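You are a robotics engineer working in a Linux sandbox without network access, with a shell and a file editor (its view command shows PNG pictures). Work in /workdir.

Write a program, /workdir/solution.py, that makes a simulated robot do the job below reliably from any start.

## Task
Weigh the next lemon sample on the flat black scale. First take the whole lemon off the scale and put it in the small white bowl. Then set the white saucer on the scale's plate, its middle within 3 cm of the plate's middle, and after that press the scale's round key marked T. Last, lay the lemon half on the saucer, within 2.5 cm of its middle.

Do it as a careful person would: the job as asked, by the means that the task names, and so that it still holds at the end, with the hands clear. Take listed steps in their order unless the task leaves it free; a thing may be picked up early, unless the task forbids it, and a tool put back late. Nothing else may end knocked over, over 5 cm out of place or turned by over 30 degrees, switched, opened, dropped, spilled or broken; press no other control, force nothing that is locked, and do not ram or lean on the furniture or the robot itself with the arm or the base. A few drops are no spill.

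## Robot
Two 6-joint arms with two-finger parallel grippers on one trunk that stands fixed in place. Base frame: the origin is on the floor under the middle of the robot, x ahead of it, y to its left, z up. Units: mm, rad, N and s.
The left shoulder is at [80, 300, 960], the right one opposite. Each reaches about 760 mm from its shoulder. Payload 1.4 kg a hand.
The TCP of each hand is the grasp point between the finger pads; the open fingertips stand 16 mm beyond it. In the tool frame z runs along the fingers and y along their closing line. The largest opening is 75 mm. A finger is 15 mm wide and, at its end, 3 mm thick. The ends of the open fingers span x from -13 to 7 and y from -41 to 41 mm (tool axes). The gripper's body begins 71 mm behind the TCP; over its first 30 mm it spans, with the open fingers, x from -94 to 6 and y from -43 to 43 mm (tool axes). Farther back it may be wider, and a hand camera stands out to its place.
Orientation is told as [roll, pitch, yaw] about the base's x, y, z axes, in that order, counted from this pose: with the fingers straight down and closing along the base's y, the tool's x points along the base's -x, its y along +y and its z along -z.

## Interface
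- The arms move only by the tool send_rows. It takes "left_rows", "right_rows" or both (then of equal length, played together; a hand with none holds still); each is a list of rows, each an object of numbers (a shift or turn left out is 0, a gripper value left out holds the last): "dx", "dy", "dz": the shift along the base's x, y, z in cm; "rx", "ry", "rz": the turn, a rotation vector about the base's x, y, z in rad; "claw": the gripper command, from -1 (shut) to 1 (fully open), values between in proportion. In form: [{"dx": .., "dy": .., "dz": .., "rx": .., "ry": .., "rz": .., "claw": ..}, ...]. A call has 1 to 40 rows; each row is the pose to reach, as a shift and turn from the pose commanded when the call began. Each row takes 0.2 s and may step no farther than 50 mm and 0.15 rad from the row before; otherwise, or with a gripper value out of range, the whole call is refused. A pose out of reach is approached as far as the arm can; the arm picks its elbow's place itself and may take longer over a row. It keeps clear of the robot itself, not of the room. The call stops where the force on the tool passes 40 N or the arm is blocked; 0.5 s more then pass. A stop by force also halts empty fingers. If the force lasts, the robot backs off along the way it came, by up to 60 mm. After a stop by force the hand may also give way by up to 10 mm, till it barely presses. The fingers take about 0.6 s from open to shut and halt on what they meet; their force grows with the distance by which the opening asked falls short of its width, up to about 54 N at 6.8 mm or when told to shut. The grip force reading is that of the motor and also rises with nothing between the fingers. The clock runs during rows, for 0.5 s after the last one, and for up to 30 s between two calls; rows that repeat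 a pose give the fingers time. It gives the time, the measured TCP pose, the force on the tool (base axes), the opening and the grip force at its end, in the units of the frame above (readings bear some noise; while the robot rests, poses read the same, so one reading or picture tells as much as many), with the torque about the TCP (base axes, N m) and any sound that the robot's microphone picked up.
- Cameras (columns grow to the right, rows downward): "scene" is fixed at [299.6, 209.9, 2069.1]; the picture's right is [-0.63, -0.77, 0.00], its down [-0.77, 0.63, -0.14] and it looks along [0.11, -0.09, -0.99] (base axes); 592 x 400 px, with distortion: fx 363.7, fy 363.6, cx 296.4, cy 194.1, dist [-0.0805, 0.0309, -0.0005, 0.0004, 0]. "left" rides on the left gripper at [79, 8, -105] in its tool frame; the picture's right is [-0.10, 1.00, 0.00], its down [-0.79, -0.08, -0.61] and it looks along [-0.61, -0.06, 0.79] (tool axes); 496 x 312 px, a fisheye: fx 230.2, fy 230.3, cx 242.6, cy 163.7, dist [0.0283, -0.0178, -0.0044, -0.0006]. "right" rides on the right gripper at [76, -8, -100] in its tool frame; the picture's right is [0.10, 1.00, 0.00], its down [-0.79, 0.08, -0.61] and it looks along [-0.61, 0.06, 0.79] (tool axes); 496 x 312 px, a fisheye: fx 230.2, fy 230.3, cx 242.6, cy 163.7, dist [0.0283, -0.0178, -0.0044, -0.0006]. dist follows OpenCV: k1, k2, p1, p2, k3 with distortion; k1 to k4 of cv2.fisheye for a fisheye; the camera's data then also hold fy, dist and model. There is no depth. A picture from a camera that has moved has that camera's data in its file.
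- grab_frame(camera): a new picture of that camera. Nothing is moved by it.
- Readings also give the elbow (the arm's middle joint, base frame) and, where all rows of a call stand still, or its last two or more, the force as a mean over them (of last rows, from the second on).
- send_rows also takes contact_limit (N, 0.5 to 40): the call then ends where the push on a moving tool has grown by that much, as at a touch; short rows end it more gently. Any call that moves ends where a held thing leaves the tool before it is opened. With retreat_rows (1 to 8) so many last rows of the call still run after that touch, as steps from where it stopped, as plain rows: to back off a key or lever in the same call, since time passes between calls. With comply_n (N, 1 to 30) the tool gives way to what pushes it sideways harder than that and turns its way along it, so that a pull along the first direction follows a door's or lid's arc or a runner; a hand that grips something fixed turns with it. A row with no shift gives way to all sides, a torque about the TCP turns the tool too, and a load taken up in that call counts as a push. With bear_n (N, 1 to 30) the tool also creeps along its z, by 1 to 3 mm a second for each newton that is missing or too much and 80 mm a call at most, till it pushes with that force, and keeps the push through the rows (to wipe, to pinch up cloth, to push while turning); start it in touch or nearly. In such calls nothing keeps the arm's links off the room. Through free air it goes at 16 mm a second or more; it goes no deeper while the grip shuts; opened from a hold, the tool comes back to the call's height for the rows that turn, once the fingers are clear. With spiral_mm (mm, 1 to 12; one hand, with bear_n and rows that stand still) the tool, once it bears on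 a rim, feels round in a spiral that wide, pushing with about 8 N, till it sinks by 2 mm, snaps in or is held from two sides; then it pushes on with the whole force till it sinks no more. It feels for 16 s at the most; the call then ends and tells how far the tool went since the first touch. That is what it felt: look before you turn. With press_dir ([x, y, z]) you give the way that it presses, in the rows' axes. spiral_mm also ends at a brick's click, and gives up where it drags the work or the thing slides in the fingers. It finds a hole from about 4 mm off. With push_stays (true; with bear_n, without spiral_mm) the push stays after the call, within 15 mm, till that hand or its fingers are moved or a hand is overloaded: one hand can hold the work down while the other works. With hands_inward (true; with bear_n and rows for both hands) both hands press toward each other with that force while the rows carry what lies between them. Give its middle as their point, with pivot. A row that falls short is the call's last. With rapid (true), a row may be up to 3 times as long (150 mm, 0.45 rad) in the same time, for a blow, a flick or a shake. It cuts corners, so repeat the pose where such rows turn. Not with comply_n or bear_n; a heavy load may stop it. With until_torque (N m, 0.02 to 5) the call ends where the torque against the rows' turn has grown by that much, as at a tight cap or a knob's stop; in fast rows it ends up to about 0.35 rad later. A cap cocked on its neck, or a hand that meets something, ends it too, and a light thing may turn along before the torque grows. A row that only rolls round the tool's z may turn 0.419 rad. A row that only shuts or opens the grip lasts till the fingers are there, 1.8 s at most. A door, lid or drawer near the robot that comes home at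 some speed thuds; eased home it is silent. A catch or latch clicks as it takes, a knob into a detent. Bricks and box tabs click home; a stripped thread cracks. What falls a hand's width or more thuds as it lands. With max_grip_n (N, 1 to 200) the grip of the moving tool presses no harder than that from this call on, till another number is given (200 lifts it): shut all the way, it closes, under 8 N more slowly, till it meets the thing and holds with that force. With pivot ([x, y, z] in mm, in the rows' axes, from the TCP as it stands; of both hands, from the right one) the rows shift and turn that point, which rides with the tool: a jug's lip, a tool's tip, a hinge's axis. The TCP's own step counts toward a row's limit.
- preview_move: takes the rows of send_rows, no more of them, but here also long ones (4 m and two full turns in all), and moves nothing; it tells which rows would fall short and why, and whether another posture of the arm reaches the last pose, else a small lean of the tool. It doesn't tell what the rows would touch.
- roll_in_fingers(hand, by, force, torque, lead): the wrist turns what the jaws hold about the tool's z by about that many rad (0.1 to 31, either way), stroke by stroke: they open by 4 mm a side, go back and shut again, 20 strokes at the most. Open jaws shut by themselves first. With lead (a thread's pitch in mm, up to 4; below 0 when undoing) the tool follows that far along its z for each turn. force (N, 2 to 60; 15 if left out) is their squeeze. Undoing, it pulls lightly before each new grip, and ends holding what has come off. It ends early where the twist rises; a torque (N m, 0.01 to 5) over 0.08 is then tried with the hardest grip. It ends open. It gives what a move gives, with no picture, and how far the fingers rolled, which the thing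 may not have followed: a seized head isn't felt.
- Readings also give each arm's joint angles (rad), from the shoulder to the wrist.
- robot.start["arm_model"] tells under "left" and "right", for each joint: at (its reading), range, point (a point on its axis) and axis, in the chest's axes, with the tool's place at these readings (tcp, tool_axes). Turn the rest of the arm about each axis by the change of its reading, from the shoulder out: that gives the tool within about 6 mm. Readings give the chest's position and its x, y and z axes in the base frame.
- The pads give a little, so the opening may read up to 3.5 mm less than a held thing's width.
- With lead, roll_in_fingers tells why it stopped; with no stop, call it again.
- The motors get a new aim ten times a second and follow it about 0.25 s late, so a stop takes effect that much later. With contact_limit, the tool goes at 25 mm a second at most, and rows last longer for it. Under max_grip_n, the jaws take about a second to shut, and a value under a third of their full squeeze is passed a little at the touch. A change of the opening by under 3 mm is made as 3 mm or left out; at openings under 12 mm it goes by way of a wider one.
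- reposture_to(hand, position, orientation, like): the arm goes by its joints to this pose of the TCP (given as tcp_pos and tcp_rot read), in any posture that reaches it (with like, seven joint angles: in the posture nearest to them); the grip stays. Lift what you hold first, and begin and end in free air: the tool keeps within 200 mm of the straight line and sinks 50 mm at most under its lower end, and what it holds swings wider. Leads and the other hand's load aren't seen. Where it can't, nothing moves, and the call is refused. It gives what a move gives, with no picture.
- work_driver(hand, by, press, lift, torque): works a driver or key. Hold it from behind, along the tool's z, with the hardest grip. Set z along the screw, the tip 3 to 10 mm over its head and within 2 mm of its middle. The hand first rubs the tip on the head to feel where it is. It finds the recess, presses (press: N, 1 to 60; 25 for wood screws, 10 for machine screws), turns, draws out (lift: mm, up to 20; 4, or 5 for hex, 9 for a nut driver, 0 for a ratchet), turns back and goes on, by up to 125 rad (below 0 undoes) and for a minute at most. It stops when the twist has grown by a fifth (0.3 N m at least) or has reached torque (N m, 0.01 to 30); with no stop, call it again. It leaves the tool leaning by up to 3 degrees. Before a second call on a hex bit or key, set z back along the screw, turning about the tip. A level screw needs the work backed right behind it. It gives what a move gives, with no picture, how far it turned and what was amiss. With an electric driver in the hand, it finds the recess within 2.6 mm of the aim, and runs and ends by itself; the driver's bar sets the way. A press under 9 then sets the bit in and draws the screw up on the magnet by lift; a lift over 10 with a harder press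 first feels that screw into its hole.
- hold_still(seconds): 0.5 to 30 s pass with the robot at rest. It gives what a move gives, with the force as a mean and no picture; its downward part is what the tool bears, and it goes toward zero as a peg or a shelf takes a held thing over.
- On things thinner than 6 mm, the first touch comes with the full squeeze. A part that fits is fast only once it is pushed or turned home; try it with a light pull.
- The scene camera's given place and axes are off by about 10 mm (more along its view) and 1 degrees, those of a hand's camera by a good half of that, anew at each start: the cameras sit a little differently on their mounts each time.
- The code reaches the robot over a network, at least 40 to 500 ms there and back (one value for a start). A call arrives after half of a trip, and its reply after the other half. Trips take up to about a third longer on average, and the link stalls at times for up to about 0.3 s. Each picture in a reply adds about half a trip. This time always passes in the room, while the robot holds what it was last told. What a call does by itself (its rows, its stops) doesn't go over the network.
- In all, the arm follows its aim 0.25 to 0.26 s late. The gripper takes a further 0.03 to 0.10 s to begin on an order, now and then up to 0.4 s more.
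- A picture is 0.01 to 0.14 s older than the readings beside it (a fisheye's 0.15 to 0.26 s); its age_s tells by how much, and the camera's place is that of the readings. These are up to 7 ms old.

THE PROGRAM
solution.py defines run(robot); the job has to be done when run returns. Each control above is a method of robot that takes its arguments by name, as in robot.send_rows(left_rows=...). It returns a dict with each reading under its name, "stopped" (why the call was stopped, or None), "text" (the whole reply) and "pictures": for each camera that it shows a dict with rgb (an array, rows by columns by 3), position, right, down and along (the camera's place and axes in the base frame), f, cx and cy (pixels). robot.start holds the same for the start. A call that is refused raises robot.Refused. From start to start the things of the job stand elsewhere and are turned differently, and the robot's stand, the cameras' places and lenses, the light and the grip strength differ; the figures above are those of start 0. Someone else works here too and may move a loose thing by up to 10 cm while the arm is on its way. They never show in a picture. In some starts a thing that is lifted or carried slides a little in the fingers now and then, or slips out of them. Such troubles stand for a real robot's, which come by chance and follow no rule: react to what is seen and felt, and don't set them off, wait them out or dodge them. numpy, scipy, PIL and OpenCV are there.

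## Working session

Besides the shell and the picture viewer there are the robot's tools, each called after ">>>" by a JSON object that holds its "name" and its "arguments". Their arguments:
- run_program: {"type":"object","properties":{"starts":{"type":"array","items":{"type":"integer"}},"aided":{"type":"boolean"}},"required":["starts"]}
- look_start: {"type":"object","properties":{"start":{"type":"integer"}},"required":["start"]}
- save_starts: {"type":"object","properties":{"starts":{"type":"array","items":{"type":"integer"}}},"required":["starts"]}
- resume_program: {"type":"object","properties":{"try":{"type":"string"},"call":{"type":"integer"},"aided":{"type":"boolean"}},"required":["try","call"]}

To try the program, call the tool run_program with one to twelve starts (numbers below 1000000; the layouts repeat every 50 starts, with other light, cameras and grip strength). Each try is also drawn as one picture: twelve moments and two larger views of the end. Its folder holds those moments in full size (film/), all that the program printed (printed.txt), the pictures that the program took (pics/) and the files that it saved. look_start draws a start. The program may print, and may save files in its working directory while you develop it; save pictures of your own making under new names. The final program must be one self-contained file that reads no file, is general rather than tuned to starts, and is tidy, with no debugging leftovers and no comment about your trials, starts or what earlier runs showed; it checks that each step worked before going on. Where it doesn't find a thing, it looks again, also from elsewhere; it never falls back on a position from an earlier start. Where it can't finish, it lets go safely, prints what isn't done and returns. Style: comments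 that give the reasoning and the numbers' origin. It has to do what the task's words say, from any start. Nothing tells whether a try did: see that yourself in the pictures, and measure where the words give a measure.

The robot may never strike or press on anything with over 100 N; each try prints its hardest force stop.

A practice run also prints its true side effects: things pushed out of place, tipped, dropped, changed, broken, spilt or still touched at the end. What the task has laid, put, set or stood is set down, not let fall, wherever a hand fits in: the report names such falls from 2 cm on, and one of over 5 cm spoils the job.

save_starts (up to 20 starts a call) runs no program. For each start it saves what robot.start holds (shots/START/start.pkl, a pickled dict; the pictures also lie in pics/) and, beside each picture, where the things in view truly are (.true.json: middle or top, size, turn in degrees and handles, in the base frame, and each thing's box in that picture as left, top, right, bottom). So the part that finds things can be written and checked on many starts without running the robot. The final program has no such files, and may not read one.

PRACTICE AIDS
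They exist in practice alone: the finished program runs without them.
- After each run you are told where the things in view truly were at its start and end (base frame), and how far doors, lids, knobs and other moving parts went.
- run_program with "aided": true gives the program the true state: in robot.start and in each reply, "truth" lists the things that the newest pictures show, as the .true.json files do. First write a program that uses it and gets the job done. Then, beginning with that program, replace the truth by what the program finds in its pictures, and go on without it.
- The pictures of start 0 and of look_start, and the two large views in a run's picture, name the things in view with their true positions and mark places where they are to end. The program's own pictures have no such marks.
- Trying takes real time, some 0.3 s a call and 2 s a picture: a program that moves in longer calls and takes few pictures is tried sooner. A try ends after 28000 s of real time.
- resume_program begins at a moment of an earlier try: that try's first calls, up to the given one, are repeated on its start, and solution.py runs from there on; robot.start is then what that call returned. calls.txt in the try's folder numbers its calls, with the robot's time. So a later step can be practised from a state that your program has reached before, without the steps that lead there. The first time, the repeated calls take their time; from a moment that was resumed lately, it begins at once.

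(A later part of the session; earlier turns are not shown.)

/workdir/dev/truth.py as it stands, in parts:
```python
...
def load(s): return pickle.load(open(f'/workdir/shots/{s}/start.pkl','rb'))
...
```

```bash
cd /workdir; cat src/p1_geometry.py
```

```text
"""Weigh a lemon half: whole lemon into the bowl, saucer onto the scale, tare, half onto the saucer.

The cameras and the arms' readings are all off by more than a grasp allows, so the program fits
the things' outlines in every picture and feeds the fits into one Kalman filter. That filter holds
where the things are and how each arm and the scene camera err. Grasps are chosen by search over
hand orientations, since the things stand near the end of the arms' reach. The job is a loop that
looks, then does the first step that does not hold yet; so a slip or a moved thing is simply redone.

Units are mm, rad and N. A pose is (position, 3x3 axes).
"""
from collections import namedtuple

import cv2
import numpy as np
from scipy.spatial.transform import Rotation

DEG = np.pi / 180
UP = np.array([0.0, 0.0, 1.0])
HANDS = ("left", "right")


class Setback(Exception):
    """A step went wrong in a way that a fresh look and another attempt may mend."""


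def unit(v):
    return v / np.maximum(np.linalg.norm(v, axis=-1, keepdims=True), 1e-9)


def turn(rotvec):
    return Rotation.from_rotvec(rotvec).as_matrix()


def turn_of(axes):
    return Rotation.from_matrix(axes).as_rotvec()


def level(v):
    """The horizontal part of v."""
    return v * [1.0, 1.0, 0.0]


def slope(sine):
    return np.arcsin(np.clip(np.abs(sine), 0.0, 1.0))


def excess(value, limit):
    return np.maximum(value - limit, 0.0)


def grid(*axes):
    return np.stack(np.meshgrid(*axes, indexing="ij"), -1).reshape(-1, len(axes))


def apply(axes, vectors):
    return np.einsum("...ij,...j->...i", axes, vectors)


# ---------------------------------------------------------------------------------------------
# Arm kinematics. Lengths and ranges are those of robot.start["arm_model"]. Joints, in order:
# yaw, shoulder, elbow, wrist pitch, wrist side swing, roll; the same signs serve for both arms.
# ---------------------------------------------------------------------------------------------
ARM_BASE = {"left": np.array([60.0, 300.0, 960.0]), "right": np.array([60.0, -300.0, 960.0])}
SHOULDER_OUT, UPPER_ARM, FOREARM, WRIST, TOOL_LENGTH, TOOL_OFFSET = 20.0, 264.0, 252.2, 73.9, 166.5, 43.7
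ELBOW_STRAIGHT = 0.2402
JOINT_LOW = np.array([-2.58, -1.536, 0.035, -1.536, -1.536, -2.059])
JOINT_HIGH = np.array([2.58, 2.059, 3.054, 1.536, 1.536, 2.059])
FINGERS_DOWN = np.diag([-1.0, 1.0, -1.0])
OPEN = 75.0


def arm_chain(hand, joints):
    """The shoulder, elbow, wrist, the tool's root and the TCP, and the tool's axes."""
    yaw, shoulder, elbow, pitch, side, roll = np.moveaxis(np.asarray(joints)[..., None], -2, 0)
    out = np.concatenate([np.cos(yaw), np.sin(yaw), 0 * yaw], -1)

    def heading(angle):
        return np.sin(angle) * out + np.cos(angle) * UP

    total = shoulder + elbow + pitch
    z = np.cos(side) * heading(total) + np.sin(side) * np.cross(UP, out)
    unrolled = heading(total + np.pi / 2)
    x = np.cos(roll) * unrolled + np.sin(roll) * np.cross(z, unrolled)
    links = [ARM_BASE[hand] + SHOULDER_OUT * out, UPPER_ARM * heading(shoulder),
             FOREARM * heading(shoulder + elbow - ELBOW_STRAIGHT), WRIST * heading(total),
             TOOL_LENGTH * z + TOOL_OFFSET * x]
    return np.cumsum(links, axis=0), np.stack([x, np.cross(z, x), z], -1)


def forward(hand, joints):
    points, axes = arm_chain(hand, joints)
    return points[-1], axes


def inverse(hand, position, axes):
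    """Elbow-up joints for a pose; beyond reach the elbow comes out straight."""
    x, z = axes[..., 0], axes[..., 2]
    root = position - TOOL_LENGTH * z - TOOL_OFFSET * x - ARM_BASE[hand]
    yaw = np.arctan2(root[..., 1], root[..., 0])
    cos, sin = np.cos(yaw), np.sin(yaw)
    side = np.arcsin(np.clip(z[..., 1] * cos - z[..., 0] * sin, -1, 1))
    total = np.arctan2(z[..., 0] * cos + z[..., 1] * sin, z[..., 2]) % (2 * np.pi)
    out = np.hypot(root[..., 0], root[..., 1]) - SHOULDER_OUT - WRIST * np.sin(total)
    up = root[..., 2] - WRIST * np.cos(total)
    bend = np.arccos(np.clip((out**2 + up**2 - UPPER_ARM**2 - FOREARM**2) / (2 * UPPER_ARM * FOREARM), -1, 1))
    shoulder = np.arctan2(out, up) - np.arctan2(FOREARM * np.sin(bend), UPPER_ARM + FOREARM * np.cos(bend))
    elbow = bend + ELBOW_STRAIGHT
    unrolled = np.stack([np.cos(total) * cos, np.cos(total) * sin, -np.sin(total)], -1)
    roll = np.arctan2(np.sum(np.cross(unrolled, x) * z, -1), np.sum(unrolled * x, -1))
    return np.stack([yaw, shoulder, elbow, total - shoulder - elbow, side, roll], -1)


def leaning(azimuth, tilt, roll=0.0):
    """Tool axes with the fingers tilted from straight down toward an azimuth, then rolled."""
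    angles = np.stack(np.broadcast_arrays(azimuth, -np.asarray(tilt), -np.asarray(roll)), -1)
    return Rotation.from_euler("ZYZ", angles).as_matrix() @ FINGERS_DOWN


def azimuth_from(hand, point):
    away = point - ARM_BASE[hand]
    return np.arctan2(away[..., 1], away[..., 0])


def read_pose(reading, hand):
    axes = Rotation.from_euler("xyz", reading[hand + "_tcp_rot"]).as_matrix() @ FINGERS_DOWN
    return np.array(reading[hand + "_tcp_pos"], float), axes


# The gripper as balls (x, y, z, radius) in the tool frame, from the stated spans and from side
# views of it. A finger's y counts from its inner face. The last three are the camera and its stick.
FINGER_BALLS = np.array([(5, 1.5, 14, 1.5), (-5, 1.5, 13, 1.5), (-12, 2, 6, 2), (6, 2, 3, 2), (5, 3, -9, 3),
                         (-23, 3, -8, 3), (4, 5, -22, 5), (-35, 5, -24, 5), (2, 9, -38, 7), (-50, 8, -42, 7),
                         (2, 17, -57, 7), (-42, 17, -58, 7), (-88, 17, -58, 7)], float)
BODY_BALLS = np.array([(0, 37, -78, 8), (0, -37, -78, 8), (-88, 37, -78, 8), (-88, -37, -78, 8),
                       (-44, 0, -100, 33), (-44, 0, -140, 31), (-44, 0, -180, 33),
                       (30, 0, -123, 6), (60, 0, -120, 6), (88, 0, -115, 20)], float)
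FINGERTIP = np.array([6.5, 0.0, 15.5])


def gripper_balls(opening):
    finger = FINGER_BALLS + [0, opening / 2, 0, 0]
    return np.vstack([finger, finger * [1, -1, 1, 1], BODY_BALLS])


# ---------------------------------------------------------------------------------------------
# The things. Their sizes were measured in hand-camera pictures. The counter's top is put at a
# fixed height of the filter's frame; the robot's height against it is estimated.
# ---------------------------------------------------------------------------------------------
COUNTER = 920.0


def revolved(profile, count):
    """Points on the rings (radius, z) about the z axis."""
    angle = np.linspace(0, 2 * np.pi, count, endpoint=False)
    return np.vstack([np.c_[r * np.cos(angle), r * np.sin(angle), np.full(count, z)][:count if r else 1]
                      for r, z in profile])


class Shape:
    """A round thing: its hull for outlines, and for distances a core line (radius, z) with a skin."""

    def __init__(self, colour, hull, core, skin):
        self.colour, self.skin = colour, skin
        self.points = revolved(hull, 48)
        self.core = np.array(core, float)
        self.radius = np.linalg.norm(self.points[:, :2], axis=1).max()
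        self.balls = np.pad(revolved(core, 12), ((0, 0), (0, 1)), constant_values=skin)

    def distance(self, points):
        flat = np.stack([np.hypot(points[..., 0], points[..., 1]), points[..., 2]], -1)
        nearest = np.inf
        for a, b in zip(self.core, self.core[1:]):
            along = np.clip((flat - a) @ (b - a) / np.sum((b - a) ** 2), 0, 1)
            nearest = np.minimum(nearest, np.linalg.norm(flat - a - along[..., None] * (b - a), axis=-1))
        return nearest - self.skin


class ScaleShape:
    """Black on a black counter, the scale is known by its lit display, whose middle is its origin.

    x runs from the display toward the plate, y to the left, and the plate is at z = 0.
    """

    colour, radius, height = "white", 85.0, 18.0
    points = grid([-12.3, 12.3], [-30.3, 30.3], [0.0])
    plate = np.array([104.0, 0.0, 0.0])
    key = np.array([0.0, -55.0, 3.0])
    middle, half_size = np.array([86.0, 0.0]), np.array([110.0, 85.0])

    def beside(self, points):
        return (np.abs(points[..., :2] - self.middle) - self.half_size).max(-1)

    def distance(self, points):
        beside, above = self.beside(points), points[..., 2]
        body = np.hypot(excess(beside, 0), excess(above, 0)) + np.minimum(np.maximum(beside, above), 0)
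        return np.minimum(body, np.linalg.norm(points - self.key + 7 * UP, axis=-1) - 11)


# The lemon's origin is its middle and z its long axis; the others' is under the middle of the foot.
LEMON_RINGS = [(28.8, 6), (26.9, 17), (21.4, 28), (11.8, 36), (5.5, 40)]
SCALE = ScaleShape()
SHAPES = {
    "lemon": Shape("yellow", [(r, z * end) for r, z in LEMON_RINGS for end in (-1, 1)], [(0, -14), (0, 14)], 29),
    "half": Shape("yellow", [(29, 0), (28.6, 8), (26.4, 16), (22.2, 24), (15, 31), (8, 36), (3, 38)],
                  [(0, 8), (0, 9)], 29),
    "bowl": Shape("white", [(19, 0), (31.2, 6), (40.5, 13), (44.6, 22), (47, 32), (49.8, 41), (49, 43)],
                  [(0, 4), (17, 4), (29, 8), (38, 15), (42, 24), (47, 41)], 3),
    "saucer": Shape("white", [(33, 0), (71.2, 16), (75, 18), (74, 20)], [(0, 5), (33, 4), (72, 17)], 3),
    "scale": SCALE,
}
BOWL_FLOOR, SAUCER_FLOOR = 7.0, 9.0


def lying(name, yaw=0.0):
    """The axes of a thing as it normally rests."""
    return turn(yaw * UP) @ (turn([0, np.pi / 2, 0]) if name == "lemon" else np.eye(3))


def depth_below_origin(name, axis_up):
    """How far a thing's lowest point lies under its origin, given the upward part of its z axis."""
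    points = SHAPES[name].points[::12]
    axis_up = np.asarray(axis_up)[..., None]
    radii = np.hypot(points[:, 0], points[:, 1])
    return (radii * np.sqrt(excess(1, axis_up**2)) - points[:, 2] * axis_up).max(-1)
```

```bash
cd /workdir; cat src/p2_vision.py
```

```text
# ---------------------------------------------------------------------------------------------
# Fitting outlines in one picture. All of this works in the camera's frame.
# ---------------------------------------------------------------------------------------------
OUTLINE_POINTS = 56
# Ranges of the edge search in pixels, round by round: it narrows as the fit closes in.
SEARCH_RANGES = (5.0, 4.0, 3.0, 2.5, 2.0, 2.0)
# A step of this many grey levels over two pixels is an edge: several times the pictures' grain.
EDGE_STEP = 14.0

# change is the shift and turn from the expected pose, information its inverse covariance from
# the edges alone, seen the share of the outline in view, support the share of that which has an edge.
Fit = namedtuple("Fit", "change information seen support")


def sample(image, pixels):
    flat = pixels.reshape(-1, pixels.shape[-2], 2).astype(np.float32)
    parts = [cv2.remap(image, part, None, cv2.INTER_LINEAR)
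             for part in np.array_split(flat, len(flat) // 30000 + 1)]  # remap takes under 2**15 rows
    return np.concatenate(parts).reshape(pixels.shape[:-1] + image.shape[2:])


class View:
    """A picture with its lens, its colour channels and a mask of where it shows the room."""

    def __init__(self, camera, picture):
        self.camera, self.lens = camera, picture
        self.rgb = rgb = picture["rgb"].astype(np.float32)
        self.channel = {"yellow": (rgb[..., 0] + rgb[..., 1]) / 2 - rgb[..., 2],
                        "white": rgb.min(2), "dark": 255 - rgb.max(2)}
        self.gradient = {}
        for colour, image in self.channel.items():
            soft = cv2.GaussianBlur(image, (0, 0), 1.2)
            rise = np.dstack([cv2.Sobel(soft, -1, 1, 0), cv2.Sobel(soft, -1, 0, 1)]) / 8
            # Saturated, so that a faint edge counts nearly as much as a glaring one, but grain does not.
            self.gradient[colour] = rise / (np.linalg.norm(rise, axis=2, keepdims=True) + 6)
        rows, columns = np.indices(rgb.shape[:2])
        self.mask = np.zeros(rgb.shape[:2], np.float32)
        self.mask[3:-3, 3:-3] = 1
        if picture.get("model") == "fisheye":  # its image circle ends 62 degrees off the axis
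            self.mask[np.hypot(columns - picture["cx"], rows - picture["cy"]) > 1.05 * picture["f"]] = 0

    def project(self, points):
        lens, k = self.lens, self.lens["dist"]
        x, y, z = points[..., 0], points[..., 1], points[..., 2]
        if lens.get("model") == "fisheye":
            radius = np.hypot(x, y) + 1e-9
            angle = np.minimum(np.arctan2(radius, z), 1.4)  # the polynomial folds back farther out
            a2 = angle**2
            gain = angle * (1 + a2 * (k[0] + a2 * (k[1] + a2 * (k[2] + a2 * k[3])))) / radius
            u, v = x * gain, y * gain
        else:
            x, y = x / np.maximum(z, 1), y / np.maximum(z, 1)
            r2 = x * x + y * y
            gain = 1 + r2 * (k[0] + r2 * (k[1] + r2 * k[4]))
            u = x * gain + 2 * k[2] * x * y + k[3] * (r2 + 2 * x * x)
            v = y * gain + 2 * k[3] * x * y + k[2] * (r2 + 2 * y * y)
        return np.stack([lens["f"] * u + lens["cx"], lens["fy"] * v + lens["cy"]], -1)

    def blank(self, mask, points, border):
        """Blank the convex hull of points in mask."""
        points = points[unit(points)[:, 2] > 0.2]
        if len(points) >= 3:
            hull = cv2.convexHull(np.clip(self.project(points), -2000, 2000).round().astype(np.int32))
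            cv2.fillConvexPoly(mask, hull, 0)
            cv2.polylines(mask, [hull], True, 0, 2 * border)

    def has_colour(self, colour, pixels):
        red, green, blue = np.moveaxis(sample(self.rgb, pixels), -1, 0)
        if colour == "white":
            return blue > np.maximum(70, 0.55 * np.maximum(red, green))
        # Orange card and wood have less green and more blue than a lemon.
        return (green > 60) & (green > 0.68 * red) & (green < 1.2 * red) & (blue < 0.5 * green)

    def normals(self, points, tangents):
        along = unit(self.project(points + 0.2 * tangents) - self.project(points))
        return along[:, ::-1] * [1, -1]


def hull_outline(body):
    """A function that gives points and tangents along the silhouette of the convex body at a pose."""
    def outline(position, axes):
        points = position + body @ axes.T
        ray = unit(points.mean(0))
        across = unit(np.cross([0.0, 1.0, 0.0], ray))
        flat = np.c_[points @ across, points @ np.cross(ray, across)] / np.maximum(points @ ray, 1)[:, None]
        loop = cv2.convexHull(flat.astype(np.float32), returnPoints=False)[:, 0]
        loop = np.r_[loop, loop[0]]
        run = np.r_[0, np.cumsum(np.linalg.norm(np.diff(flat[loop], axis=0), axis=1) + 1e-9)]
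        at = (np.arange(OUTLINE_POINTS) + 0.5) / OUTLINE_POINTS * run[-1]
        side = np.searchsorted(run, at) - 1
        start, step = points[loop[side]], points[loop[side + 1]] - points[loop[side]]
        return start + step * ((at - run[side]) / np.diff(run)[side])[:, None], unit(step)
    return outline


# The edges that a finger shows its own camera (tool frame, y from the inner face), triangulated
# from pictures at several openings: the outer edge up to the tip, the tip, and the inner edge.
FINGER_EDGES = ([(8.4, 15.7, -36), (8.7, 9.3, -22), (7.7, 5.4, -8), (8.2, 3.4, 4), (8.1, 1.9, 11)],
                [(6.5, 2.1, 15.5), (6.5, 0.9, 15.5)],
                [(-6.3, 0.1, 14), (-12.8, 0, 7), (-27.2, 0.7, -10), (-36, 1.3, -20)])


def finger_outline(opening):
    """Like hull_outline, for both fingers; the origin is FINGERTIP, between the two tips."""
    points, tangents = [], []
    for side in (-1, 1):
        for edge in FINGER_EDGES:
            corners = (np.array(edge) + [0, opening / 2, 0]) * [1, side, 1] - FINGERTIP
            for a, b in zip(corners, corners[1:]):
                points += [a + (b - a) * t for t in (0.125, 0.375, 0.625, 0.875)]
                tangents += [-side * unit(b - a)] * 4
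    return lambda position, axes: (position + points @ axes.T, tangents @ axes.T)


def coarse_shift(view, mask, colour, outline, pose, covariance):
    """The shift, within 3.5 sigma, that lays the outline on the most edges; and its score."""
    points, tangents = outline(*pose)
    normals = view.normals(points, tangents)
    middle = points.mean(0)
    ray, distance = unit(middle), np.linalg.norm(middle)
    size = np.linalg.norm(points - middle, axis=1).mean() / distance
    # Pixels per mm: a shift along the ray moves the outline only by the change of its size.
    pixels = view.lens["f"] / distance * (np.eye(3) - (1 - size) * np.outer(ray, ray))
    variances, directions = np.linalg.eigh(pixels @ covariance[:3, :3] @ pixels)
    sigmas = np.sqrt(np.maximum(variances, 1e-6))
    steps = grid(*[1.5 * np.arange(-n, n + 1) for n in np.minimum(3.5 * sigmas / 1.5, 50).astype(int)])
    strain = np.sum((steps / sigmas) ** 2, 1)
    steps, strain = steps[strain < 3.5**2], strain[strain < 3.5**2]
    shifts = steps @ directions.T @ np.linalg.inv(pixels)
    at = view.project(points.astype(np.float32) + shifts[:, None].astype(np.float32))
    edge = np.maximum(-np.sum(sample(view.gradient[colour], at) * normals, -1), 0)
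    # Clutter scores about 0.2 a point, so hidden points are left neutral at that.
    score = np.mean((edge - 0.2) * sample(mask, at), 1) - 0.004 * strain
    return shifts[score.argmax()], score.max()


def fit_outline(view, mask, colour, outline, pose, covariance):
    """Fit a pose to the picture's edges, held to the expected pose by its covariance."""
    change = np.r_[coarse_shift(view, mask, colour, outline, pose, covariance)[0], 0, 0, 0]
    prior, image = np.linalg.inv(covariance), view.channel[colour]
    for reach in SEARCH_RANGES:
        position = pose[0] + change[:3]
        points, tangents = outline(position, turn(change[3:]) @ pose[1])
        pixels, normals = view.project(points), view.normals(points, tangents)
        offsets = np.arange(-reach, reach + 0.1, 0.25)
        line, across = pixels[:, None] + normals[:, None] * offsets[:, None], normals[:, None]
        drop = sample(image, line - across) - sample(image, line + across)
        top = np.maximum(drop - 0.85 * drop.max(1, keepdims=True), 0) + 1e-9
        miss = top @ offsets / top.sum(1)
        seen = sample(mask, pixels[None])[0] > 0.9
        found = seen & (drop.max(1) > EDGE_STEP) & (np.abs(miss) < reach - 0.4)
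        rate = np.stack([np.sum((view.project(points + 0.1 * e) - pixels) * normals, 1) for e in np.eye(3)], 1) / 0.1
        jacobian = np.c_[rate, np.cross(points - position, rate)]
        # The shapes are good to about 0.5 mm and the edges to 0.3 px, but neighbouring points err
        # together, so each counts as three times worse.
        error = np.hypot(0.3, 0.5 * np.linalg.norm(rate, axis=1))
        weight = found / (3 * error) ** 2 / (1 + (miss / np.maximum(error, reach - 1.5)) ** 2)
        information = jacobian.T @ (jacobian * weight[:, None])
        change = np.linalg.solve(information + prior, jacobian.T @ (weight * (miss + jacobian @ change)))
    close = found & (np.abs(miss) < 0.4 + 1.5 * error)
    return Fit(change, information, seen.mean(), close.sum() / max(seen.sum(), 1))


def convincing(fit):
    """Enough of the outline is in view, and most of that lies on edges."""
    return fit.seen >= 0.3 and fit.support >= 0.62 and fit.seen * fit.support >= 0.27
```

```bash
cd /workdir; cat src/p3_world.py
```

```text
# ---------------------------------------------------------------------------------------------
# What is known of the room and of the robot's own errors
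# ---------------------------------------------------------------------------------------------
# Spreads, from the stated errors. An arm errs by steady joint offsets, mostly at the wrist, which
# leave the TCP within some mm in the usual posture; what is left is play that changes as it moves.
SCENE_ERROR = np.array([8, 8, 15, 0.7 * DEG, 0.7 * DEG, 0.8 * DEG])
JOINT_ERROR = np.array([1, 1, 1, 3, 2.5, 3]) * DEG
TCP_ERROR, HEIGHT_ERROR = 6.0, 12.0
PLAY = np.array([1.8, 1.8, 1.8, 0.45 * DEG, 0.45 * DEG, 0.45 * DEG])
MOUNT_ERROR = np.array([5, 5, 8, 0.4 * DEG, 0.4 * DEG, 0.4 * DEG])
USUAL_JOINTS = np.array([0.0, 0.3, 1.5, 1.2, 0.0, 0.0])
# Nothing farther than this from both arms' bases can be worked on.
WORK_RADIUS = 800.0


def spread(sideways, height, tilt, yaw):
    return np.array([sideways, sideways, height, tilt * DEG, tilt * DEG, yaw * DEG])


def pose_change(pose, reference):
    return np.r_[pose[0] - reference[0], turn_of(pose[1] @ reference[1].T)]


def changed(pose, change):
    return pose[0] + change[:3], turn(change[3:]) @ pose[1]


def compose(frame, pose):
    return frame[0] + frame[1] @ pose[0], frame[1] @ pose[1]


def within(frame, pose):
    return (pose[0] - frame[0]) @ frame[1], frame[1].T @ pose[1]


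def camera_of(picture):
    axes = Rotation.from_matrix(np.stack([picture["right"], picture["down"], picture["along"]], 1)).as_matrix()
    return np.array(picture["position"], float), axes


class World:
    """A Kalman filter over the things' poses and the errors of the scene camera and the arms."""

    def __init__(self, start):
        sizes = {"scene": 6, **{hand: 9 for hand in HANDS}, **{hand + " play": 6 for hand in HANDS},
                 **{name: 6 for name in SHAPES}}
        ends = np.cumsum(list(sizes.values()))
        self.slot = {key: np.arange(end - size, end) for (key, size), end in zip(sizes.items(), ends)}
        self.state = np.zeros(ends[-1])
        self.scene = camera_of(start["pictures"]["scene"])
        self.mount = {hand: within(read_pose(start, hand), camera_of(start["pictures"][hand])) for hand in HANDS}
        self.anchor = {}  # thing -> the pose from which its state counts; in the tool frame while held
        self.holder = {}  # thing -> hand
        self.joints, self.opening = {}, {}
        self.note(start)
        self.last_view = dict(self.joints)

        root = np.zeros((ends[-1], ends[-1] + 1))  # the last column: the robot's height, common to all
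        root[np.ix_(self.slot["scene"], self.slot["scene"])] = np.diag(SCENE_ERROR)
        root[self.slot["scene"][:3], -1] = HEIGHT_ERROR * self.scene[1][2]
        for hand in HANDS:
            offsets, shift, play = self.slot[hand][:6], self.slot[hand][6:], self.slot[hand + " play"]
            moved = forward(hand, USUAL_JOINTS + np.diag(JOINT_ERROR))[0] - forward(hand, USUAL_JOINTS)[0]
            root[offsets, offsets], root[shift, shift], root[play, play] = JOINT_ERROR, TCP_ERROR, PLAY
            root[np.ix_(shift, offsets)] = -moved.T
            root[shift[2], -1] = HEIGHT_ERROR
        self.covariance = root @ root.T

    def note(self, reading):
        for hand in HANDS:
            self.joints[hand] = inverse(hand, *read_pose(reading, hand))
            self.opening[hand] = reading[hand + "_finger_gap"]

    # -- poses

    def tool(self, hand, joints=None):
        """The tool's true pose at the joints as the motors read them."""
        error, play = self.state[self.slot[hand]], self.state[self.slot[hand + " play"]]
        position, axes = forward(hand, (self.joints[hand] if joints is None else joints) + error[:6])
        return position + error[6:] + play[:3], turn(play[3:]) @ axes

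    def joints_for(self, hand, position, axes):
        """The joint readings at which the tool truly has this pose, and the elbow's least bend there."""
        error, play = self.state[self.slot[hand]], self.state[self.slot[hand + " play"]]
        true = inverse(hand, position - error[6:] - play[:3], turn(-play[3:]) @ axes)
        return true - error[:6], true[..., 2] - max(error[2], 0) - ELBOW_STRAIGHT

    def camera(self, camera):
        if camera in HANDS:
            return compose(self.tool(camera), self.mount[camera])
        error = self.state[self.slot["scene"]]
        return compose(self.scene, (error[:3], turn(error[3:])))

    def own_pose(self, name):
        return changed(self.anchor[name], self.state[self.slot[name]])

    def pose(self, name):
        own = self.own_pose(name)
        return compose(self.tool(self.holder[name]), own) if name in self.holder else own

    def place(self, name, local=(0.0, 0.0, 0.0)):
        position, axes = self.pose(name)
        return position + axes @ local

    def local(self, name, points):
        position, axes = self.pose(name)
        return (points - position) @ axes

    def standing(self):
        return [name for name in self.anchor if name not in self.holder]

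    def held_by(self, hand):
        return next((name for name, holder in self.holder.items() if holder == hand), None)

    def floor_under(self, name, point):
        """The height of what would carry that thing at this point, and how sure that height is."""
        for carrier, radius, floor in (("bowl", 35, BOWL_FLOOR), ("saucer", 65, SAUCER_FLOOR)):
            if name in ("lemon", "half") and carrier in self.standing():
                foot = self.place(carrier)
                if np.linalg.norm(level(point - foot)) < radius:
                    return foot[2] + floor, 4.0
        if name == "scale":
            return COUNTER + SCALE.height, 0.3
        if "scale" not in self.anchor:
            return COUNTER + SCALE.height / 2, SCALE.height / 2
        beside = SCALE.beside(self.local("scale", point))
        astride = -20 < beside < SHAPES[name].radius - 5 if name == "saucer" else abs(beside) < 12
        return COUNTER + SCALE.height * (beside < 0), 7.0 if astride else 0.5

    def resting(self, name, point, axes):
        floor, doubt = self.floor_under(name, point)
        depth = 0 if name == "scale" else depth_below_origin(name, axes[2, 2])
        return (level(point) + (floor + depth) * UP, axes), doubt

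    # -- the filter

    def reset(self, name, pose, sigmas, holder=None):
        slot = self.slot[name]
        self.holder.pop(name, None)
        if holder:
            self.holder[name] = holder
        self.anchor[name], self.state[slot] = pose, 0
        self.covariance[slot], self.covariance[:, slot] = 0, 0
        self.loosen(name, sigmas)

    def loosen(self, key, sigmas):
        self.covariance[self.slot[key], self.slot[key]] += np.square(sigmas)

    def forget(self, name):
        self.anchor.pop(name, None)
        self.holder.pop(name, None)

    def expected(self, camera, name):
        """A thing's pose in a camera's frame, its rates by the state, and its covariance."""
        pose = within(self.camera(camera), self.pose(name))
        rates, state = np.zeros((6, len(self.state))), self.state
        for part in {camera, name, self.holder.get(name, name)}:
            for index in np.r_[self.slot[part], self.slot.get(part + " play", [])].astype(int):
                self.state = state.copy()
                self.state[index] += 1e-4
                rates[:, index] = pose_change(within(self.camera(camera), self.pose(name)), pose) / 1e-4
        self.state = state
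        return pose, rates, rates @ self.covariance @ rates.T + np.diag(spread(0.3, 0.3, 0.1, 0.1) ** 2)

    def new_view(self, camera, picture):
        """Wrap a picture and mask the robot in it."""
        view = View(camera, picture)
        eye, axes = self.camera(camera)
        for hand in HANDS:
            position, tool = self.tool(hand)
            balls = gripper_balls(self.opening[hand])
            corners = balls[:, None, :3] + balls[:, None, 3:] * np.vstack([np.eye(3), -np.eye(3)])
            fingers = len(FINGER_BALLS)
            parts = [corners[:7], corners[6:fingers], corners[fingers:fingers + 7], corners[fingers + 6:2 * fingers],
                     corners[np.r_[fingers - 3:fingers, 2 * fingers - 3:len(balls) - 3]]]
            parts = [position + part.reshape(-1, 3) @ tool.T for part in parts]
            if hand != camera:
                chain = arm_chain(hand, self.joints[hand])[0][:4, None] + grid(*[[-38, 38]] * 3)
                parts += [np.vstack(chain[i:i + 2]) for i in range(3)]
            for part in parts:
                view.blank(view.mask, (part - eye) @ axes, 3)
            # The play is drawn anew as the arm moves: it is mostly forgotten after 150 mm.
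            step = pose_change(forward(hand, self.joints[hand]), forward(hand, self.last_view[hand]))
            kept = np.exp(-(np.linalg.norm(step[:3]) + 100 * np.linalg.norm(step[3:])) / 150)
            slot = self.slot[hand + " play"]
            self.state[slot] *= kept
            self.covariance[slot] *= kept
            self.covariance[:, slot] *= kept
            self.loosen(hand + " play", PLAY * np.sqrt(1.01 - kept**2))
            self.last_view[hand] = self.joints[hand]
        return view

    def mask_for(self, view, name, pose):
        """The view's mask, less the things that are in front of a thing at this pose."""
        mask, camera = view.mask.copy(), self.camera(view.camera)
        distance = np.linalg.norm(pose[0] + pose[1] @ SHAPES[name].points.mean(0))
        for other in set(self.anchor) - {name, "scale"}:
            position, axes = within(camera, self.pose(other))
            points = position + SHAPES[other].points[::3] @ axes.T
            if np.linalg.norm(points.mean(0)) < distance:
                view.blank(mask, points, 2)
        return mask

    def sight(self, view, name):
        """Update from a thing's outline near its expected place: "seen", "hidden" or "missing"."""
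        shape = SHAPES[name]
        pose, rates, covariance = self.expected(view.camera, name)
        if unit(pose[0])[2] < 0.4:
            return "hidden"
        mask, outline = self.mask_for(view, name, pose), hull_outline(shape.points)
        in_view = sample(mask, view.project(outline(*pose)[0])[None]).mean()
        if in_view < 0.2:
            return "hidden"
        fit = fit_outline(view, mask, shape.colour, outline, pose, covariance)
        prior = np.linalg.inv(covariance)
        if not convincing(fit) or fit.change @ prior @ fit.change > 30:  # chi-square of 6, 1 in 25000
            return "missing" if in_view > 0.55 else "hidden"
        gain, target = self.covariance @ rates.T @ prior, changed(pose, fit.change)
        for _ in range(3):  # repeated, as the errors are large enough to be nonlinear
            self.state += gain @ pose_change(target, within(self.camera(view.camera), self.pose(name)))
        self.covariance -= gain @ (covariance - np.linalg.inv(prior + fit.information)) @ gain.T
        self.covariance = (self.covariance + self.covariance.T) / 2
        return "seen"

    def calibrate_mount(self, hand, picture):
        """Place a hand's camera by its own fingers; this needs something bright behind them."""
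        view = View(hand, picture)
        tips = within(self.mount[hand], (FINGERTIP, np.eye(3)))
        fit = fit_outline(view, view.mask, "dark", finger_outline(self.opening[hand]), tips, np.diag(MOUNT_ERROR**2))
        if fit.support < 0.8:
            return False
        position, axes = changed(tips, fit.change)
        self.mount[hand] = FINGERTIP - position @ axes, axes.T
        return True

    # -- finding a thing whose place is not known

    def attitudes(self, name):
        """The ways a thing may lie, with how far each guess may be off in tilt and in yaw."""
        if name == "lemon":
            return [(lying(name, yaw), 4, 15) for yaw in np.arange(0, 180, 30) * DEG]
        if name == "scale":
            return [(lying(name, yaw), 0.1, 6) for yaw in np.arange(0, 180, 12) * DEG]
        return [(lying(name), 0.7, 1)]

    def search(self, view, name, area=None):
        """Look for a thing all over the counter, or within area = (point, radius)."""
        shape, camera = SHAPES[name], self.camera(view.camera)
        outline = hull_outline(shape.points)
        spots = grid(np.arange(-100, 900, 6.0), np.arange(-1100, 1100, 6.0), [COUNTER + 20])
        keep = np.min([np.linalg.norm(spots - ARM_BASE[hand], axis=1) for hand in HANDS], 0) < WORK_RADIUS
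        if area:
            keep &= np.linalg.norm(level(spots - area[0]), axis=1) < area[1]
        spots = spots[keep]
        pixels = view.project((spots - camera[0]) @ camera[1])[:, None]
        spots = spots[(view.has_colour(shape.colour, pixels) & (sample(view.mask, pixels) > 0.5))[:, 0]]
        cell = 24 if name == "scale" else 36
        guesses = []
        for spot in np.unique(np.round(spots / cell), axis=0) * cell:
            for axes, tilt, yaw in self.attitudes(name):
                pose, doubt = self.resting(name, spot, axes)
                sigmas = spread(cell / 3.5, doubt, tilt * max(doubt / 1.5, 1), yaw)
                # A few mm more for the camera's own error, which shows in the thing's size.
                into = np.kron(np.eye(2), camera[1].T)
                covariance = into @ np.diag(sigmas**2 + spread(0, 6, 0.7, 0) ** 2) @ into.T
                seen_as = within(camera, pose)
                shift, score = coarse_shift(view, view.mask, shape.colour, outline, seen_as, covariance)
                guesses.append((score, (seen_as[0] + shift, seen_as[1]), covariance, tilt, yaw))
        best, best_score = None, 0.0
        for _, pose, covariance, tilt, yaw in sorted(guesses, key=lambda guess: -guess[0])[:14]:
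            fit = fit_outline(view, self.mask_for(view, name, pose), shape.colour, outline, pose, covariance)
            pose, score = changed(pose, fit.change), fit.support * np.sqrt(fit.seen)
            if convincing(fit) and score > best_score and self.plausible(view, name, pose):
                best, best_score = (compose(camera, pose), tilt, yaw), score
        if best is None:
            return False
        (position, axes), tilt, yaw = best
        if name == "scale" and self.key_contrast(view, (position, axes)) < 0:
            axes = turn(np.pi * UP) @ axes
        nearest = min((guess[0] for guess in self.attitudes(name)), key=lambda guess: -abs(guess[:, 2] @ axes[:, 2]))
        heading = axes[:, 2 if name == "lemon" else 0]
        axes = lying(name, np.arctan2(heading[1], heading[0])) if name in ("lemon", "scale") else nearest
        pose, doubt = self.resting(name, position, axes)
        self.reset(name, pose, spread(15, doubt, tilt * max(doubt / 1.5, 1), yaw))
        if self.sight(view, name) != "seen":
            self.forget(name)
        return name in self.anchor

    def plausible(self, view, name, pose):
        """The outline is filled with the thing's colour and is not that of a thing known already."""
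        shape = SHAPES[name]
        points = hull_outline(shape.points)(*pose)[0]
        inside = view.project(points.mean(0) + 0.8 * (points - points.mean(0)))[None]
        shown = sample(self.mask_for(view, name, pose), inside) > 0.5
        middle = compose(self.camera(view.camera), pose)[0]
        twins = [other for other in self.standing() if other != name and SHAPES[other].colour == shape.colour
                 and np.linalg.norm(level(self.place(other) - middle)) < 40]
        return not twins and view.has_colour(shape.colour, inside)[shown].sum() > 0.55 * shown.sum()

    # -- reading the scale's face

    def scale_patch(self, view, pose, xs, ys):
        """Brightness and visibility on a grid of the scale's face."""
        position, axes = within(self.camera(view.camera), pose)
        pixels = view.project(position + grid(xs, ys, [0.0]) @ axes.T).reshape(len(xs), len(ys), 2)
        return sample(view.channel["white"], pixels), sample(self.mask_for(view, "scale", (position, axes)), pixels)

    def key_contrast(self, view, pose):
        """Above zero if the white T is right of the display, as it must be, rather than left of it."""
        steps = np.arange(-10, 10.1, 2)
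        right, left = (self.scale_patch(view, pose, steps, steps + y)[0] for y in (SCALE.key[1], -SCALE.key[1]))
        return (right.max() - np.median(right)) - (left.max() - np.median(left))
```

```bash
cd /workdir; cat dev/reach.py dev/t_scene.py dev/truth.py dev/show.py dev/mv0.py; cat solution.py
```

```text
import sys; sys.path.insert(0,'dev')
from truth import *; from kin0 import *
np.set_printoptions(precision=0,suppress=True,linewidth=200)
F=np.array([(5,1.5,14,1.5),(-5,1.5,13,1.5),(-12,2,6,2),(6,2,3,2),(5,3,-9,3),(-23,3,-8,3),(4,5,-22,5),(-35,5,-24,5),(2,9,-38,7),(-50,8,-42,7),(2,17,-57,7),(-42,17,-58,7),(-88,17,-58,7)],float)
B=np.array([(0,37,-78,8),(0,-37,-78,8),(-88,37,-78,8),(-88,-37,-78,8),(-44,0,-100,33),(-44,0,-140,31),(-44,0,-180,33),(88,0,-115,19),(60,0,-120,6),(30,0,-123,6)],float)
def balls(g): f=F+[0,g/2,0,0]; return np.vstack([f,f*[1,-1,1,1],B])
az,ti,ro=np.meshgrid(np.radians(np.arange(-90,91,7.5)),np.radians(np.arange(0,75,3.)),np.radians(np.arange(-170,181,7.5)),indexing='ij')
ang=np.stack([az,ti,ro],-1).reshape(-1,3)
R0=(Rot.from_euler('z',ang[:,0])*Rot.from_euler('y',-ang[:,1])*Rot.from_matrix(R_DOWN)*Rot.from_euler('z',ang[:,2])).as_matrix()
def cyl(P,c,r,top):
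    a=np.linalg.norm(P[...,:2]-c[:2],axis=-1)-r; b=P[...,2]-top; return np.hypot(np.maximum(a,0),np.maximum(b,0))+np.minimum(np.maximum(a,b),0)
def clear(p,R,g,W,skip):
    b=balls(g); P=p[:,None]+np.einsum('nij,kj->nki',R,b[:,:3]); d=P[...,2]-920
    c,s=np.cos(W['yaw']),np.sin(W['yaw']); L=(P[...,:2]-W['pan'][:2])@np.array([[c,-s],[s,c]]); a=np.maximum(np.abs(L[...,0]+18)-110,np.abs(L[...,1])-85); z=P[...,2]-938
    d=np.minimum(d,np.hypot(np.maximum(a,0),np.maximum(z,0))+np.minimum(np.maximum(a,z),0))
    for k,r,t in(('half',29,958),('bowl',50,963),('saucer',75,940)):
        if k not in skip: d=np.minimum(d,cyl(P,W[k],r,t))
    if 'ring' in skip:
        rr=np.linalg.norm(P[...,:2]-W['bowl'][:2],axis=-1); h=np.clip(P[...,2],920,961); d=np.minimum(d,np.hypot(rr-np.interp(h,[920,926,933,942,961],[17,29,39,42.5,48]),P[...,2]-h)-2.5)
    return (d-b[:,3]-1-.05*np.linalg.norm(b[:,:3],axis=1)).min(1)
def best(h,c,grips,g,W,skip,extra):
    Z=Rot.from_euler('z',np.arctan2(*(c-BASE[h])[1::-1])).as_matrix(); R=Z@R0; out=(1e9,)
    for gr,gc in grips:
        p=c-R@gr; q,d=ik(h,p,R); ok=(d<511)&(d>170)&(np.abs(q[:,3:])<[1.47,1.47,1.99]).all(1); ex=extra(R); ok&=ex<20
        if not ok.any(): continue
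        cl=clear(p[ok],R[ok],g,W,skip); cost=ex[ok]+gc+(np.maximum(d[ok]-495,0)/12)**2+(np.maximum(4-cl,0)/3)**2+(q[ok,4]/1.5)**2
        i=cost.argmin()
        if cost[i]<out[0]: out=(cost[i],R[ok][i],gr,np.degrees(ang[ok][i]),d[ok][i],cl[i])
    return out
def world(s):
    T=truth(s); k=T.get('kitchen scale pan'); yaw=np.radians((k or T['kitchen scale'])['yaw']+90)
    pan=np.array(k['top']) if k else np.array(T['kitchen scale']['centre'])+[18*np.cos(yaw),18*np.sin(yaw),9]
    return dict(yaw=yaw,pan=pan,**{a:np.array(T[b]['centre']) for a,b in dict(half='lemon half',bowl='sugar bowl',saucer='saucer',lemon='lemon').items()})
asin=lambda v:np.degrees(np.arcsin(np.clip(np.abs(v),0,1)))
if __name__=='__main__':
  for s in (0,1,3,4,6,9,11,15,18,20,25,28,29,35,42,48,49):
    W=world(s); a=np.array([-np.sin(W['yaw']),np.cos(W['yaw']),0])
    for h in BASE:
        b=best(h,W['lemon'],[(np.array([-2,0,z]),(z/8)**2*.7) for z in(0,4,8)],75,W,(),lambda R:(asin(R[:,:,1]@a)/20)**2+(asin(R[:,2,1])/25)**2)
        t='%2d %s lemon %5.1f '%(s,h[0],min(b[0],99))
        if b[0]<30:
            t+='%s z%d d%.0f cl%.0f phi%.0f e%.0f'%(b[3],b[2][2],b[4],b[5],asin(b[1][:,1]@a),asin(b[1][2,1])); at=a@b[1]
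            c=best(h,np.r_[W['bowl'][:2],959],[(b[2],0)],66,W,('bowl','ring'),lambda R:(asin((R@at)[:,2])/15)**2)
            t+=' | bowl %.1f '%min(c[0],99)+('%s d%.0f cl%.0f tilt%.0f'%(c[3],c[4],c[5],asin((c[1]@at)[2])) if c[0]<30 else '')
        c=best(h,W['pan']+[0,0,14],[(np.array([0,0,14]),0)],66,W,('half','saucer'),lambda R:(asin(R[:,2,1])/12)**2)
        t+=' | half %.1f '%min(c[0],99)+('%s d%.0f cl%.0f e%.0f'%(c[3],c[4],c[5],asin(c[1][2,1])) if c[0]<30 else '')
        print(t)
import sys,time; sys.path.insert(0,'dev')
import truth as TT
exec(''.join(open(f'src/{p}.py').read() for p in('p1_geometry','p2_vision','p3_world')))
N=dict(lemon='lemon',half='lemon half',bowl='sugar bowl',saucer='saucer')
np.set_printoptions(precision=0,suppress=True,linewidth=200)
for s in map(int,sys.argv[1:]):
    d=TT.load(s); T=TT.truth(s); W=World(d); t=time.time(); v=W.new_view('scene',d['pictures']['scene']); out=[]
    for n in('saucer','bowl','lemon','half','scale'):
        W.search(v,n,(W.place('lemon'),200) if n=='scale' and 'lemon' in W.anchor else None)
    E={n:(W.place(n)-T[N[n]]['centre'])[:2] for n in N if n in W.anchor}
    if 'scale' in W.anchor: E['key']=(W.place('scale',SCALE.key)-T['kitchen scale tare button']['centre'])[:2]
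    m=np.median(list(E.values()),0); worst=max(np.linalg.norm(e-m) for e in E.values())
    print(s,'%.1fs'%(time.time()-t),'off',m,'worst %.0f'%worst,'MISSING' if len(E)<5 else '',set(SHAPES)-set(W.anchor) or '',{k:e-m for k,e in E.items()} if worst>15 else '')
import json,pickle,numpy as np
def load(s): return pickle.load(open(f'/workdir/shots/{s}/start.pkl','rb'))
def truth(s):
    T={}
    for c in ['scene','left','right']:
        try: th=json.load(open(f'/workdir/shots/{s}/pics/000_{c}.true.json'))['things']
        except Exception: continue
        for o in th: T.setdefault(o['name'],o)
    return T
import sys,glob,cv2,numpy as np
# show.py out.png scale cols files...
out=sys.argv[1]; sc=float(sys.argv[2]); cols=int(sys.argv[3]); ims=[]
for f in sys.argv[4:]:
    im=cv2.imread(f); im=cv2.resize(im,None,fx=sc,fy=sc,interpolation=cv2.INTER_CUBIC if sc>=1 else cv2.INTER_AREA)
    cv2.putText(im,f.split('/')[-1][:-4],(4,14),0,0.5,(0,255,0),1); ims.append(im)
H=max(i.shape[0] for i in ims); W=max(i.shape[1] for i in ims)
ims=[cv2.copyMakeBorder(i,0,H-i.shape[0],0,W-i.shape[1],0) for i in ims]
while len(ims)%cols: ims.append(ims[0]*0)
cv2.imwrite(out,np.vstack([np.hstack(ims[i:i+cols]) for i in range(0,len(ims),cols)]))
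class Arm:
    def __init__(s,robot):
        s.r=robot; s.last=robot.start; s.log=[]; s.cmd={h:pose_of(s.last,h) for h in BASE}
    def pose(s,h): return pose_of(s.last,h)
    def go(s,h,p,R,claw=None,step=30.,hold=1,**kw):
        p0,R0=s.cmd[h]; q0=ik(h,p0,R0)[0]; q1=ik(h,p,R)[0]
        d=np.asarray(p)-p0
        n=int(max(1,np.ceil(np.linalg.norm(d)/step),np.ceil(np.abs(q1-q0).sum()/0.15)))
        rows=[]
        for i in list(range(1,n+1))+[n]*hold:
            pi,Ri=fk(h,q0+(q1-q0)*i/n)
            a=(pi-p0)/10; b=Rot.from_matrix(Ri@R0.T).as_rotvec()
            row=dict(dx=a[0],dy=a[1],dz=a[2],rx=b[0],ry=b[1],rz=b[2])
            if claw is not None: row['claw']=claw
            rows.append({k:float(v) for k,v in row.items()})
        s.last=s.r.send_rows(**{h+'_rows':rows},**kw)
        s.cmd[h]=(pi,Ri)
        p1,R1=s.pose(h)
        extra=[l for l in s.last['text'].split('\n') if 'reach' in l or 'short' in l]
        if extra or s.last['stopped']: print('go',h,np.round(p),'err',np.round(p1-p,1),s.last['stopped'],extra)
        s.log.append(dict(tag='go',hand=h,cmd=(pi,Ri),read={k:v for k,v in s.last.items() if k not in('pictures','truth')}))
        return s.last
    def snap(s,c,tag=''):
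        r=s.r.grab_frame(camera=c)
        s.log.append(dict(tag=tag,cam=c,pic=r['pictures'][c],read={k:v for k,v in s.last.items() if k not in('pictures','truth')},truth=r.get('truth')))
        return r
    def save(s): pickle.dump(s.log,open('log.pkl','wb'))
def tr(robot,name):
    for o in robot.start['truth']:
        if o['name']==name: return np.array(o.get('centre') or o.get('top'))
import numpy as np, cv2, pickle, time
from scipy.spatial.transform import Rotation as Rot
R_DOWN=np.diag([-1.,1.,-1.])
BASE={'left':np.array([60.,300.,960.]),'right':np.array([60.,-300.,960.])}
def unit(v): v=np.asarray(v,float); return v/np.linalg.norm(v,axis=-1,keepdims=True)
def pose_of(r,h): return np.array(r[h+'_tcp_pos'],float), Rot.from_euler('xyz',r[h+'_tcp_rot']).as_matrix()@R_DOWN
def ik(hand,p,R):
    """vectorised; returns q (yaw, shoulder, elbow, pitch, side, roll), stretch"""
    p=np.asarray(p,float); x=R[...,:,0]; z=R[...,:,2]
    w=p-166.5*z-43.7*x-BASE[hand]
    yaw=np.arctan2(w[...,1],w[...,0]); c,s=np.cos(yaw),np.sin(yaw)
    zr=z[...,0]*c+z[...,1]*s; zl=-z[...,0]*s+z[...,1]*c
    side=np.arcsin(np.clip(zl,-1,1)); tot=np.arctan2(zr,z[...,2])%(2*np.pi)
    a=np.hypot(w[...,0],w[...,1])-20-73.9*np.sin(tot); b=w[...,2]-73.9*np.cos(tot)
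    d=np.hypot(a,b); L1,L2=264.,252.24
    bend=np.arccos(np.clip((d*d-L1*L1-L2*L2)/(2*L1*L2),-1,1))
    sh=np.arctan2(a,b)-np.arctan2(L2*np.sin(bend),L1+L2*np.cos(bend))
    el=bend+0.2402; pit=tot-sh-el
    x0=np.stack([np.cos(tot)*c,np.cos(tot)*s,-np.sin(tot)],-1)
    roll=np.arctan2(np.sum(np.cross(x0,x)*z,-1),np.sum(x0*x,-1))
    return np.stack([yaw,sh,el,pit,side,roll],-1),d
def orient(az,tilt,roll):
    """fingers lean by tilt toward azimuth az, rolled about themselves"""
    return Rot.from_euler('z',az).as_matrix()@Rot.from_euler('y',-tilt).as_matrix()@R_DOWN@Rot.from_euler('z',roll).as_matrix()
def fk(hand,q):
    yaw,sh,el,pit,side,roll=np.moveaxis(np.asarray(q,float)[...,None],-2,0)
    o=0*yaw; er=np.concatenate([np.cos(yaw),np.sin(yaw),o],-1); ey=np.concatenate([-np.sin(yaw),np.cos(yaw),o],-1); ez=np.array([0,0,1.])
    dr=lambda a: np.sin(a)*er+np.cos(a)*ez
    tot=sh+el+pit
    W=BASE[hand]+20*er+264*dr(sh)+252.24*dr(sh+el-0.2402)+73.9*dr(tot)
    z=np.cos(side)*dr(tot)+np.sin(side)*ey; x0=dr(tot+np.pi/2)
    x=np.cos(roll)*x0+np.sin(roll)*np.cross(z,x0)
    return W+166.5*z+43.7*x, np.stack([x,np.cross(z,x),z],-1)
def feasible(hand,p,R,m=0.05):
    q,d=ik(hand,p,R)
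    return (d<508)&(d>150)&(np.abs(q[...,3])<1.536-m)&(np.abs(q[...,4])<1.536-m)&(np.abs(q[...,5])<2.059-m)
class Arm:
    def __init__(s,robot):
        s.r=robot; s.last=robot.start; s.log=[]; s.cmd={h:pose_of(s.last,h) for h in BASE}
    def pose(s,h): return pose_of(s.last,h)
    def go(s,h,p,R,claw=None,step=30.,hold=1,**kw):
        p0,R0=s.cmd[h]; q0=ik(h,p0,R0)[0]; q1=ik(h,p,R)[0]
        d=np.asarray(p)-p0
        n=int(max(1,np.ceil(np.linalg.norm(d)/step),np.ceil(np.abs(q1-q0).sum()/0.15)))
        rows=[]
        for i in list(range(1,n+1))+[n]*hold:
            pi,Ri=fk(h,q0+(q1-q0)*i/n)
            a=(pi-p0)/10; b=Rot.from_matrix(Ri@R0.T).as_rotvec()
            row=dict(dx=a[0],dy=a[1],dz=a[2],rx=b[0],ry=b[1],rz=b[2])
            if claw is not None: row['claw']=claw
            rows.append({k:float(v) for k,v in row.items()})
        s.last=s.r.send_rows(**{h+'_rows':rows},**kw)
        s.cmd[h]=(pi,Ri)
        p1,R1=s.pose(h)
        extra=[l for l in s.last['text'].split('\n') if 'reach' in l or 'short' in l]
        if extra or s.last['stopped']: print('go',h,np.round(p),'err',np.round(p1-p,1),s.last['stopped'],extra)
        s.log.append(dict(tag='go',hand=h,cmd=(pi,Ri),read={k:v for k,v in s.last.items() if k not in('pictures','truth')}))
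        return s.last
    def snap(s,c,tag=''):
        r=s.r.grab_frame(camera=c)
        s.log.append(dict(tag=tag,cam=c,pic=r['pictures'][c],read={k:v for k,v in s.last.items() if k not in('pictures','truth')},truth=r.get('truth')))
        return r
    def save(s): pickle.dump(s.log,open('log.pkl','wb'))
def tr(robot,name):
    for o in robot.start['truth']:
        if o['name']==name: return np.array(o.get('centre') or o.get('top'))
def run(robot):
    A=Arm(robot); d=np.radians
    for h in BASE:
        p,R=A.pose(h); A.go(h,[290,p[1],1040],orient(0,d(10),0))
    A.go('right',[350,-200,1170],orient(d(35),d(72),0),claw=-1)
    for az,t,r in ((-30,20,0),(-30,20,-60),(-30,20,60),(-30,20,110)):
        R=orient(d(az),d(t),d(r)); p=np.array([440,40,1040])+R[:,0]*44
        print(feasible('left',p,R)); A.go('left',p,R,hold=3); A.snap('right','side')
    A.go('left',[400,300,1100],orient(0,d(80),d(90))); A.snap('scene','side')
    A.save()
```

```bash
cd /workdir; python3 dev/t_scene.py $(seq 13 49) 2>&1 | tail -80
```

```text
13 2.0s off [ 8. 10.] worst 10   
14 1.7s off [-6.  3.] worst 6   
15 2.1s off [2. 1.] worst 5   
16 1.5s off [  2. -19.] worst 6   
17 1.5s off [12. -8.] worst 8   
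18 1.8s off [-9. -3.] worst 3   
19 2.0s off [-17. -36.] worst 2   
20 1.5s off [ -6. -10.] worst 7   
21 1.2s off [ 2. 24.] worst 7   
22 1.8s off [ 4. 13.] worst 3   
23 1.5s off [13.  8.] worst 8   
24 3.8s off [ 3. 16.] worst 4 MISSING {'scale'} 
25 2.3s off [-5. 15.] worst 4   
26 1.8s off [8. 3.] worst 4   
27 3.5s off [ 4. -3.] worst 3 MISSING {'scale'} 
28 1.6s off [17.  9.] worst 6   
29 1.8s off [13. -4.] worst 6   
30 3.0s off [-7. -5.] worst 10   
31 1.3s off [-2. -1.] worst 8   
32 1.6s off [-3.  4.] worst 6   
33 2.4s off [-17.  -1.] worst 4   
34 1.9s off [-11.  -5.] worst 4   
35 1.6s off [ 0. 18.] worst 6   
36 2.3s off [-17.   6.] worst 10   
37 1.9s off [-3. 21.] worst 9   
38 1.4s off [11. -1.] worst 5   
39 4.2s off [-4.  1.] worst 4   
40 2.5s off [ 10. -18.] worst 2   
41 1.7s off [ 32. -23.] worst 4   
42 1.7s off [ 7. 20.] worst 6   
43 1.9s off [13. 17.] worst 5   
44 1.4s off [-13.   5.] worst 6   
45 1.4s off [2. 1.] worst 7   
46 2.1s off [-12. -15.] worst 6   
47 1.6s off [14.  7.] worst 9   
48 2.7s off [ 2. 11.] worst 6   
49 2.1s off [16. -0.] worst 6   
```

View /workdir/start0/pics/000_scene.png

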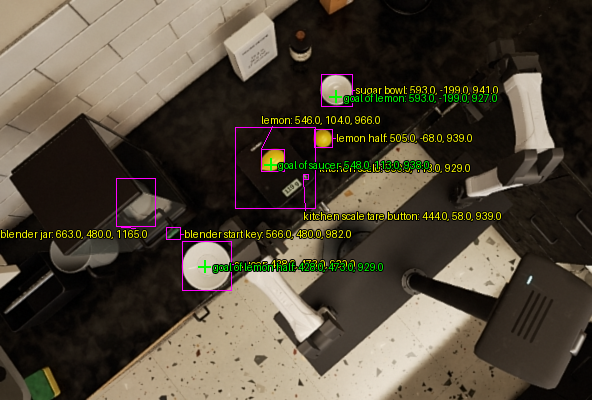

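```bash
cd /workdir; python3 - <<'E'
import sys; sys.path.insert(0,'dev')
import truth as TT, cv2, numpy as np
ims=[]
for s in (24,27,39,48):
    d=TT.load(s); im=d['pictures']['scene']['rgb'][...,::-1].copy()
    import json
    th={o['name']:o for o in json.load(open(f'shots/{s}/pics/000_scene.true.json'))['things']}
    print(s,list(th))
    b=th['lemon']['box']; cx,cy=(b[0]+b[2])//2,(b[1]+b[3])//2
    im=cv2.copyMakeBorder(im,80,80,80,80,0)[cy:cy+160,cx:cx+160]
    ims.append(cv2.resize(im,None,fx=3,fy=3,interpolation=cv2.INTER_CUBIC))
cv2.imwrite('v/a.png',np.vstack([np.hstack(ims[:2]),np.hstack(ims[2:])]))
E
```

```text
24 ['lemon', 'sugar bowl', 'saucer', 'kitchen scale pan', 'kitchen scale tare button', 'lemon half', 'blender start key', 'soy drink carton', 'kitchen scale', 'whole milk carton', 'oat drink carton', 'cold brew bottle', 'bottle fridge door', 'milk fridge door']
27 ['lemon', 'sugar bowl', 'saucer', 'kitchen scale pan', 'kitchen scale tare button', 'lemon half', 'blender start key', 'blender jar', 'blender sound hood', 'spare blender jar']
39 ['lemon', 'sugar bowl', 'saucer', 'kitchen scale pan', 'kitchen scale tare button', 'lemon half', 'blender start key', 'kitchen scale', 'soy drink carton', 'oat drink carton', 'cold brew bottle', 'whole milk carton', 'bottle fridge door']
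48 ['lemon', 'sugar bowl', 'saucer', 'kitchen scale pan', 'kitchen scale tare button', 'lemon half', 'kitchen scale', 'soy drink carton', 'whole milk carton', 'blender start key', 'cold brew bottle', 'bottle fridge door', 'milk fridge door', 'oat drink carton']
```

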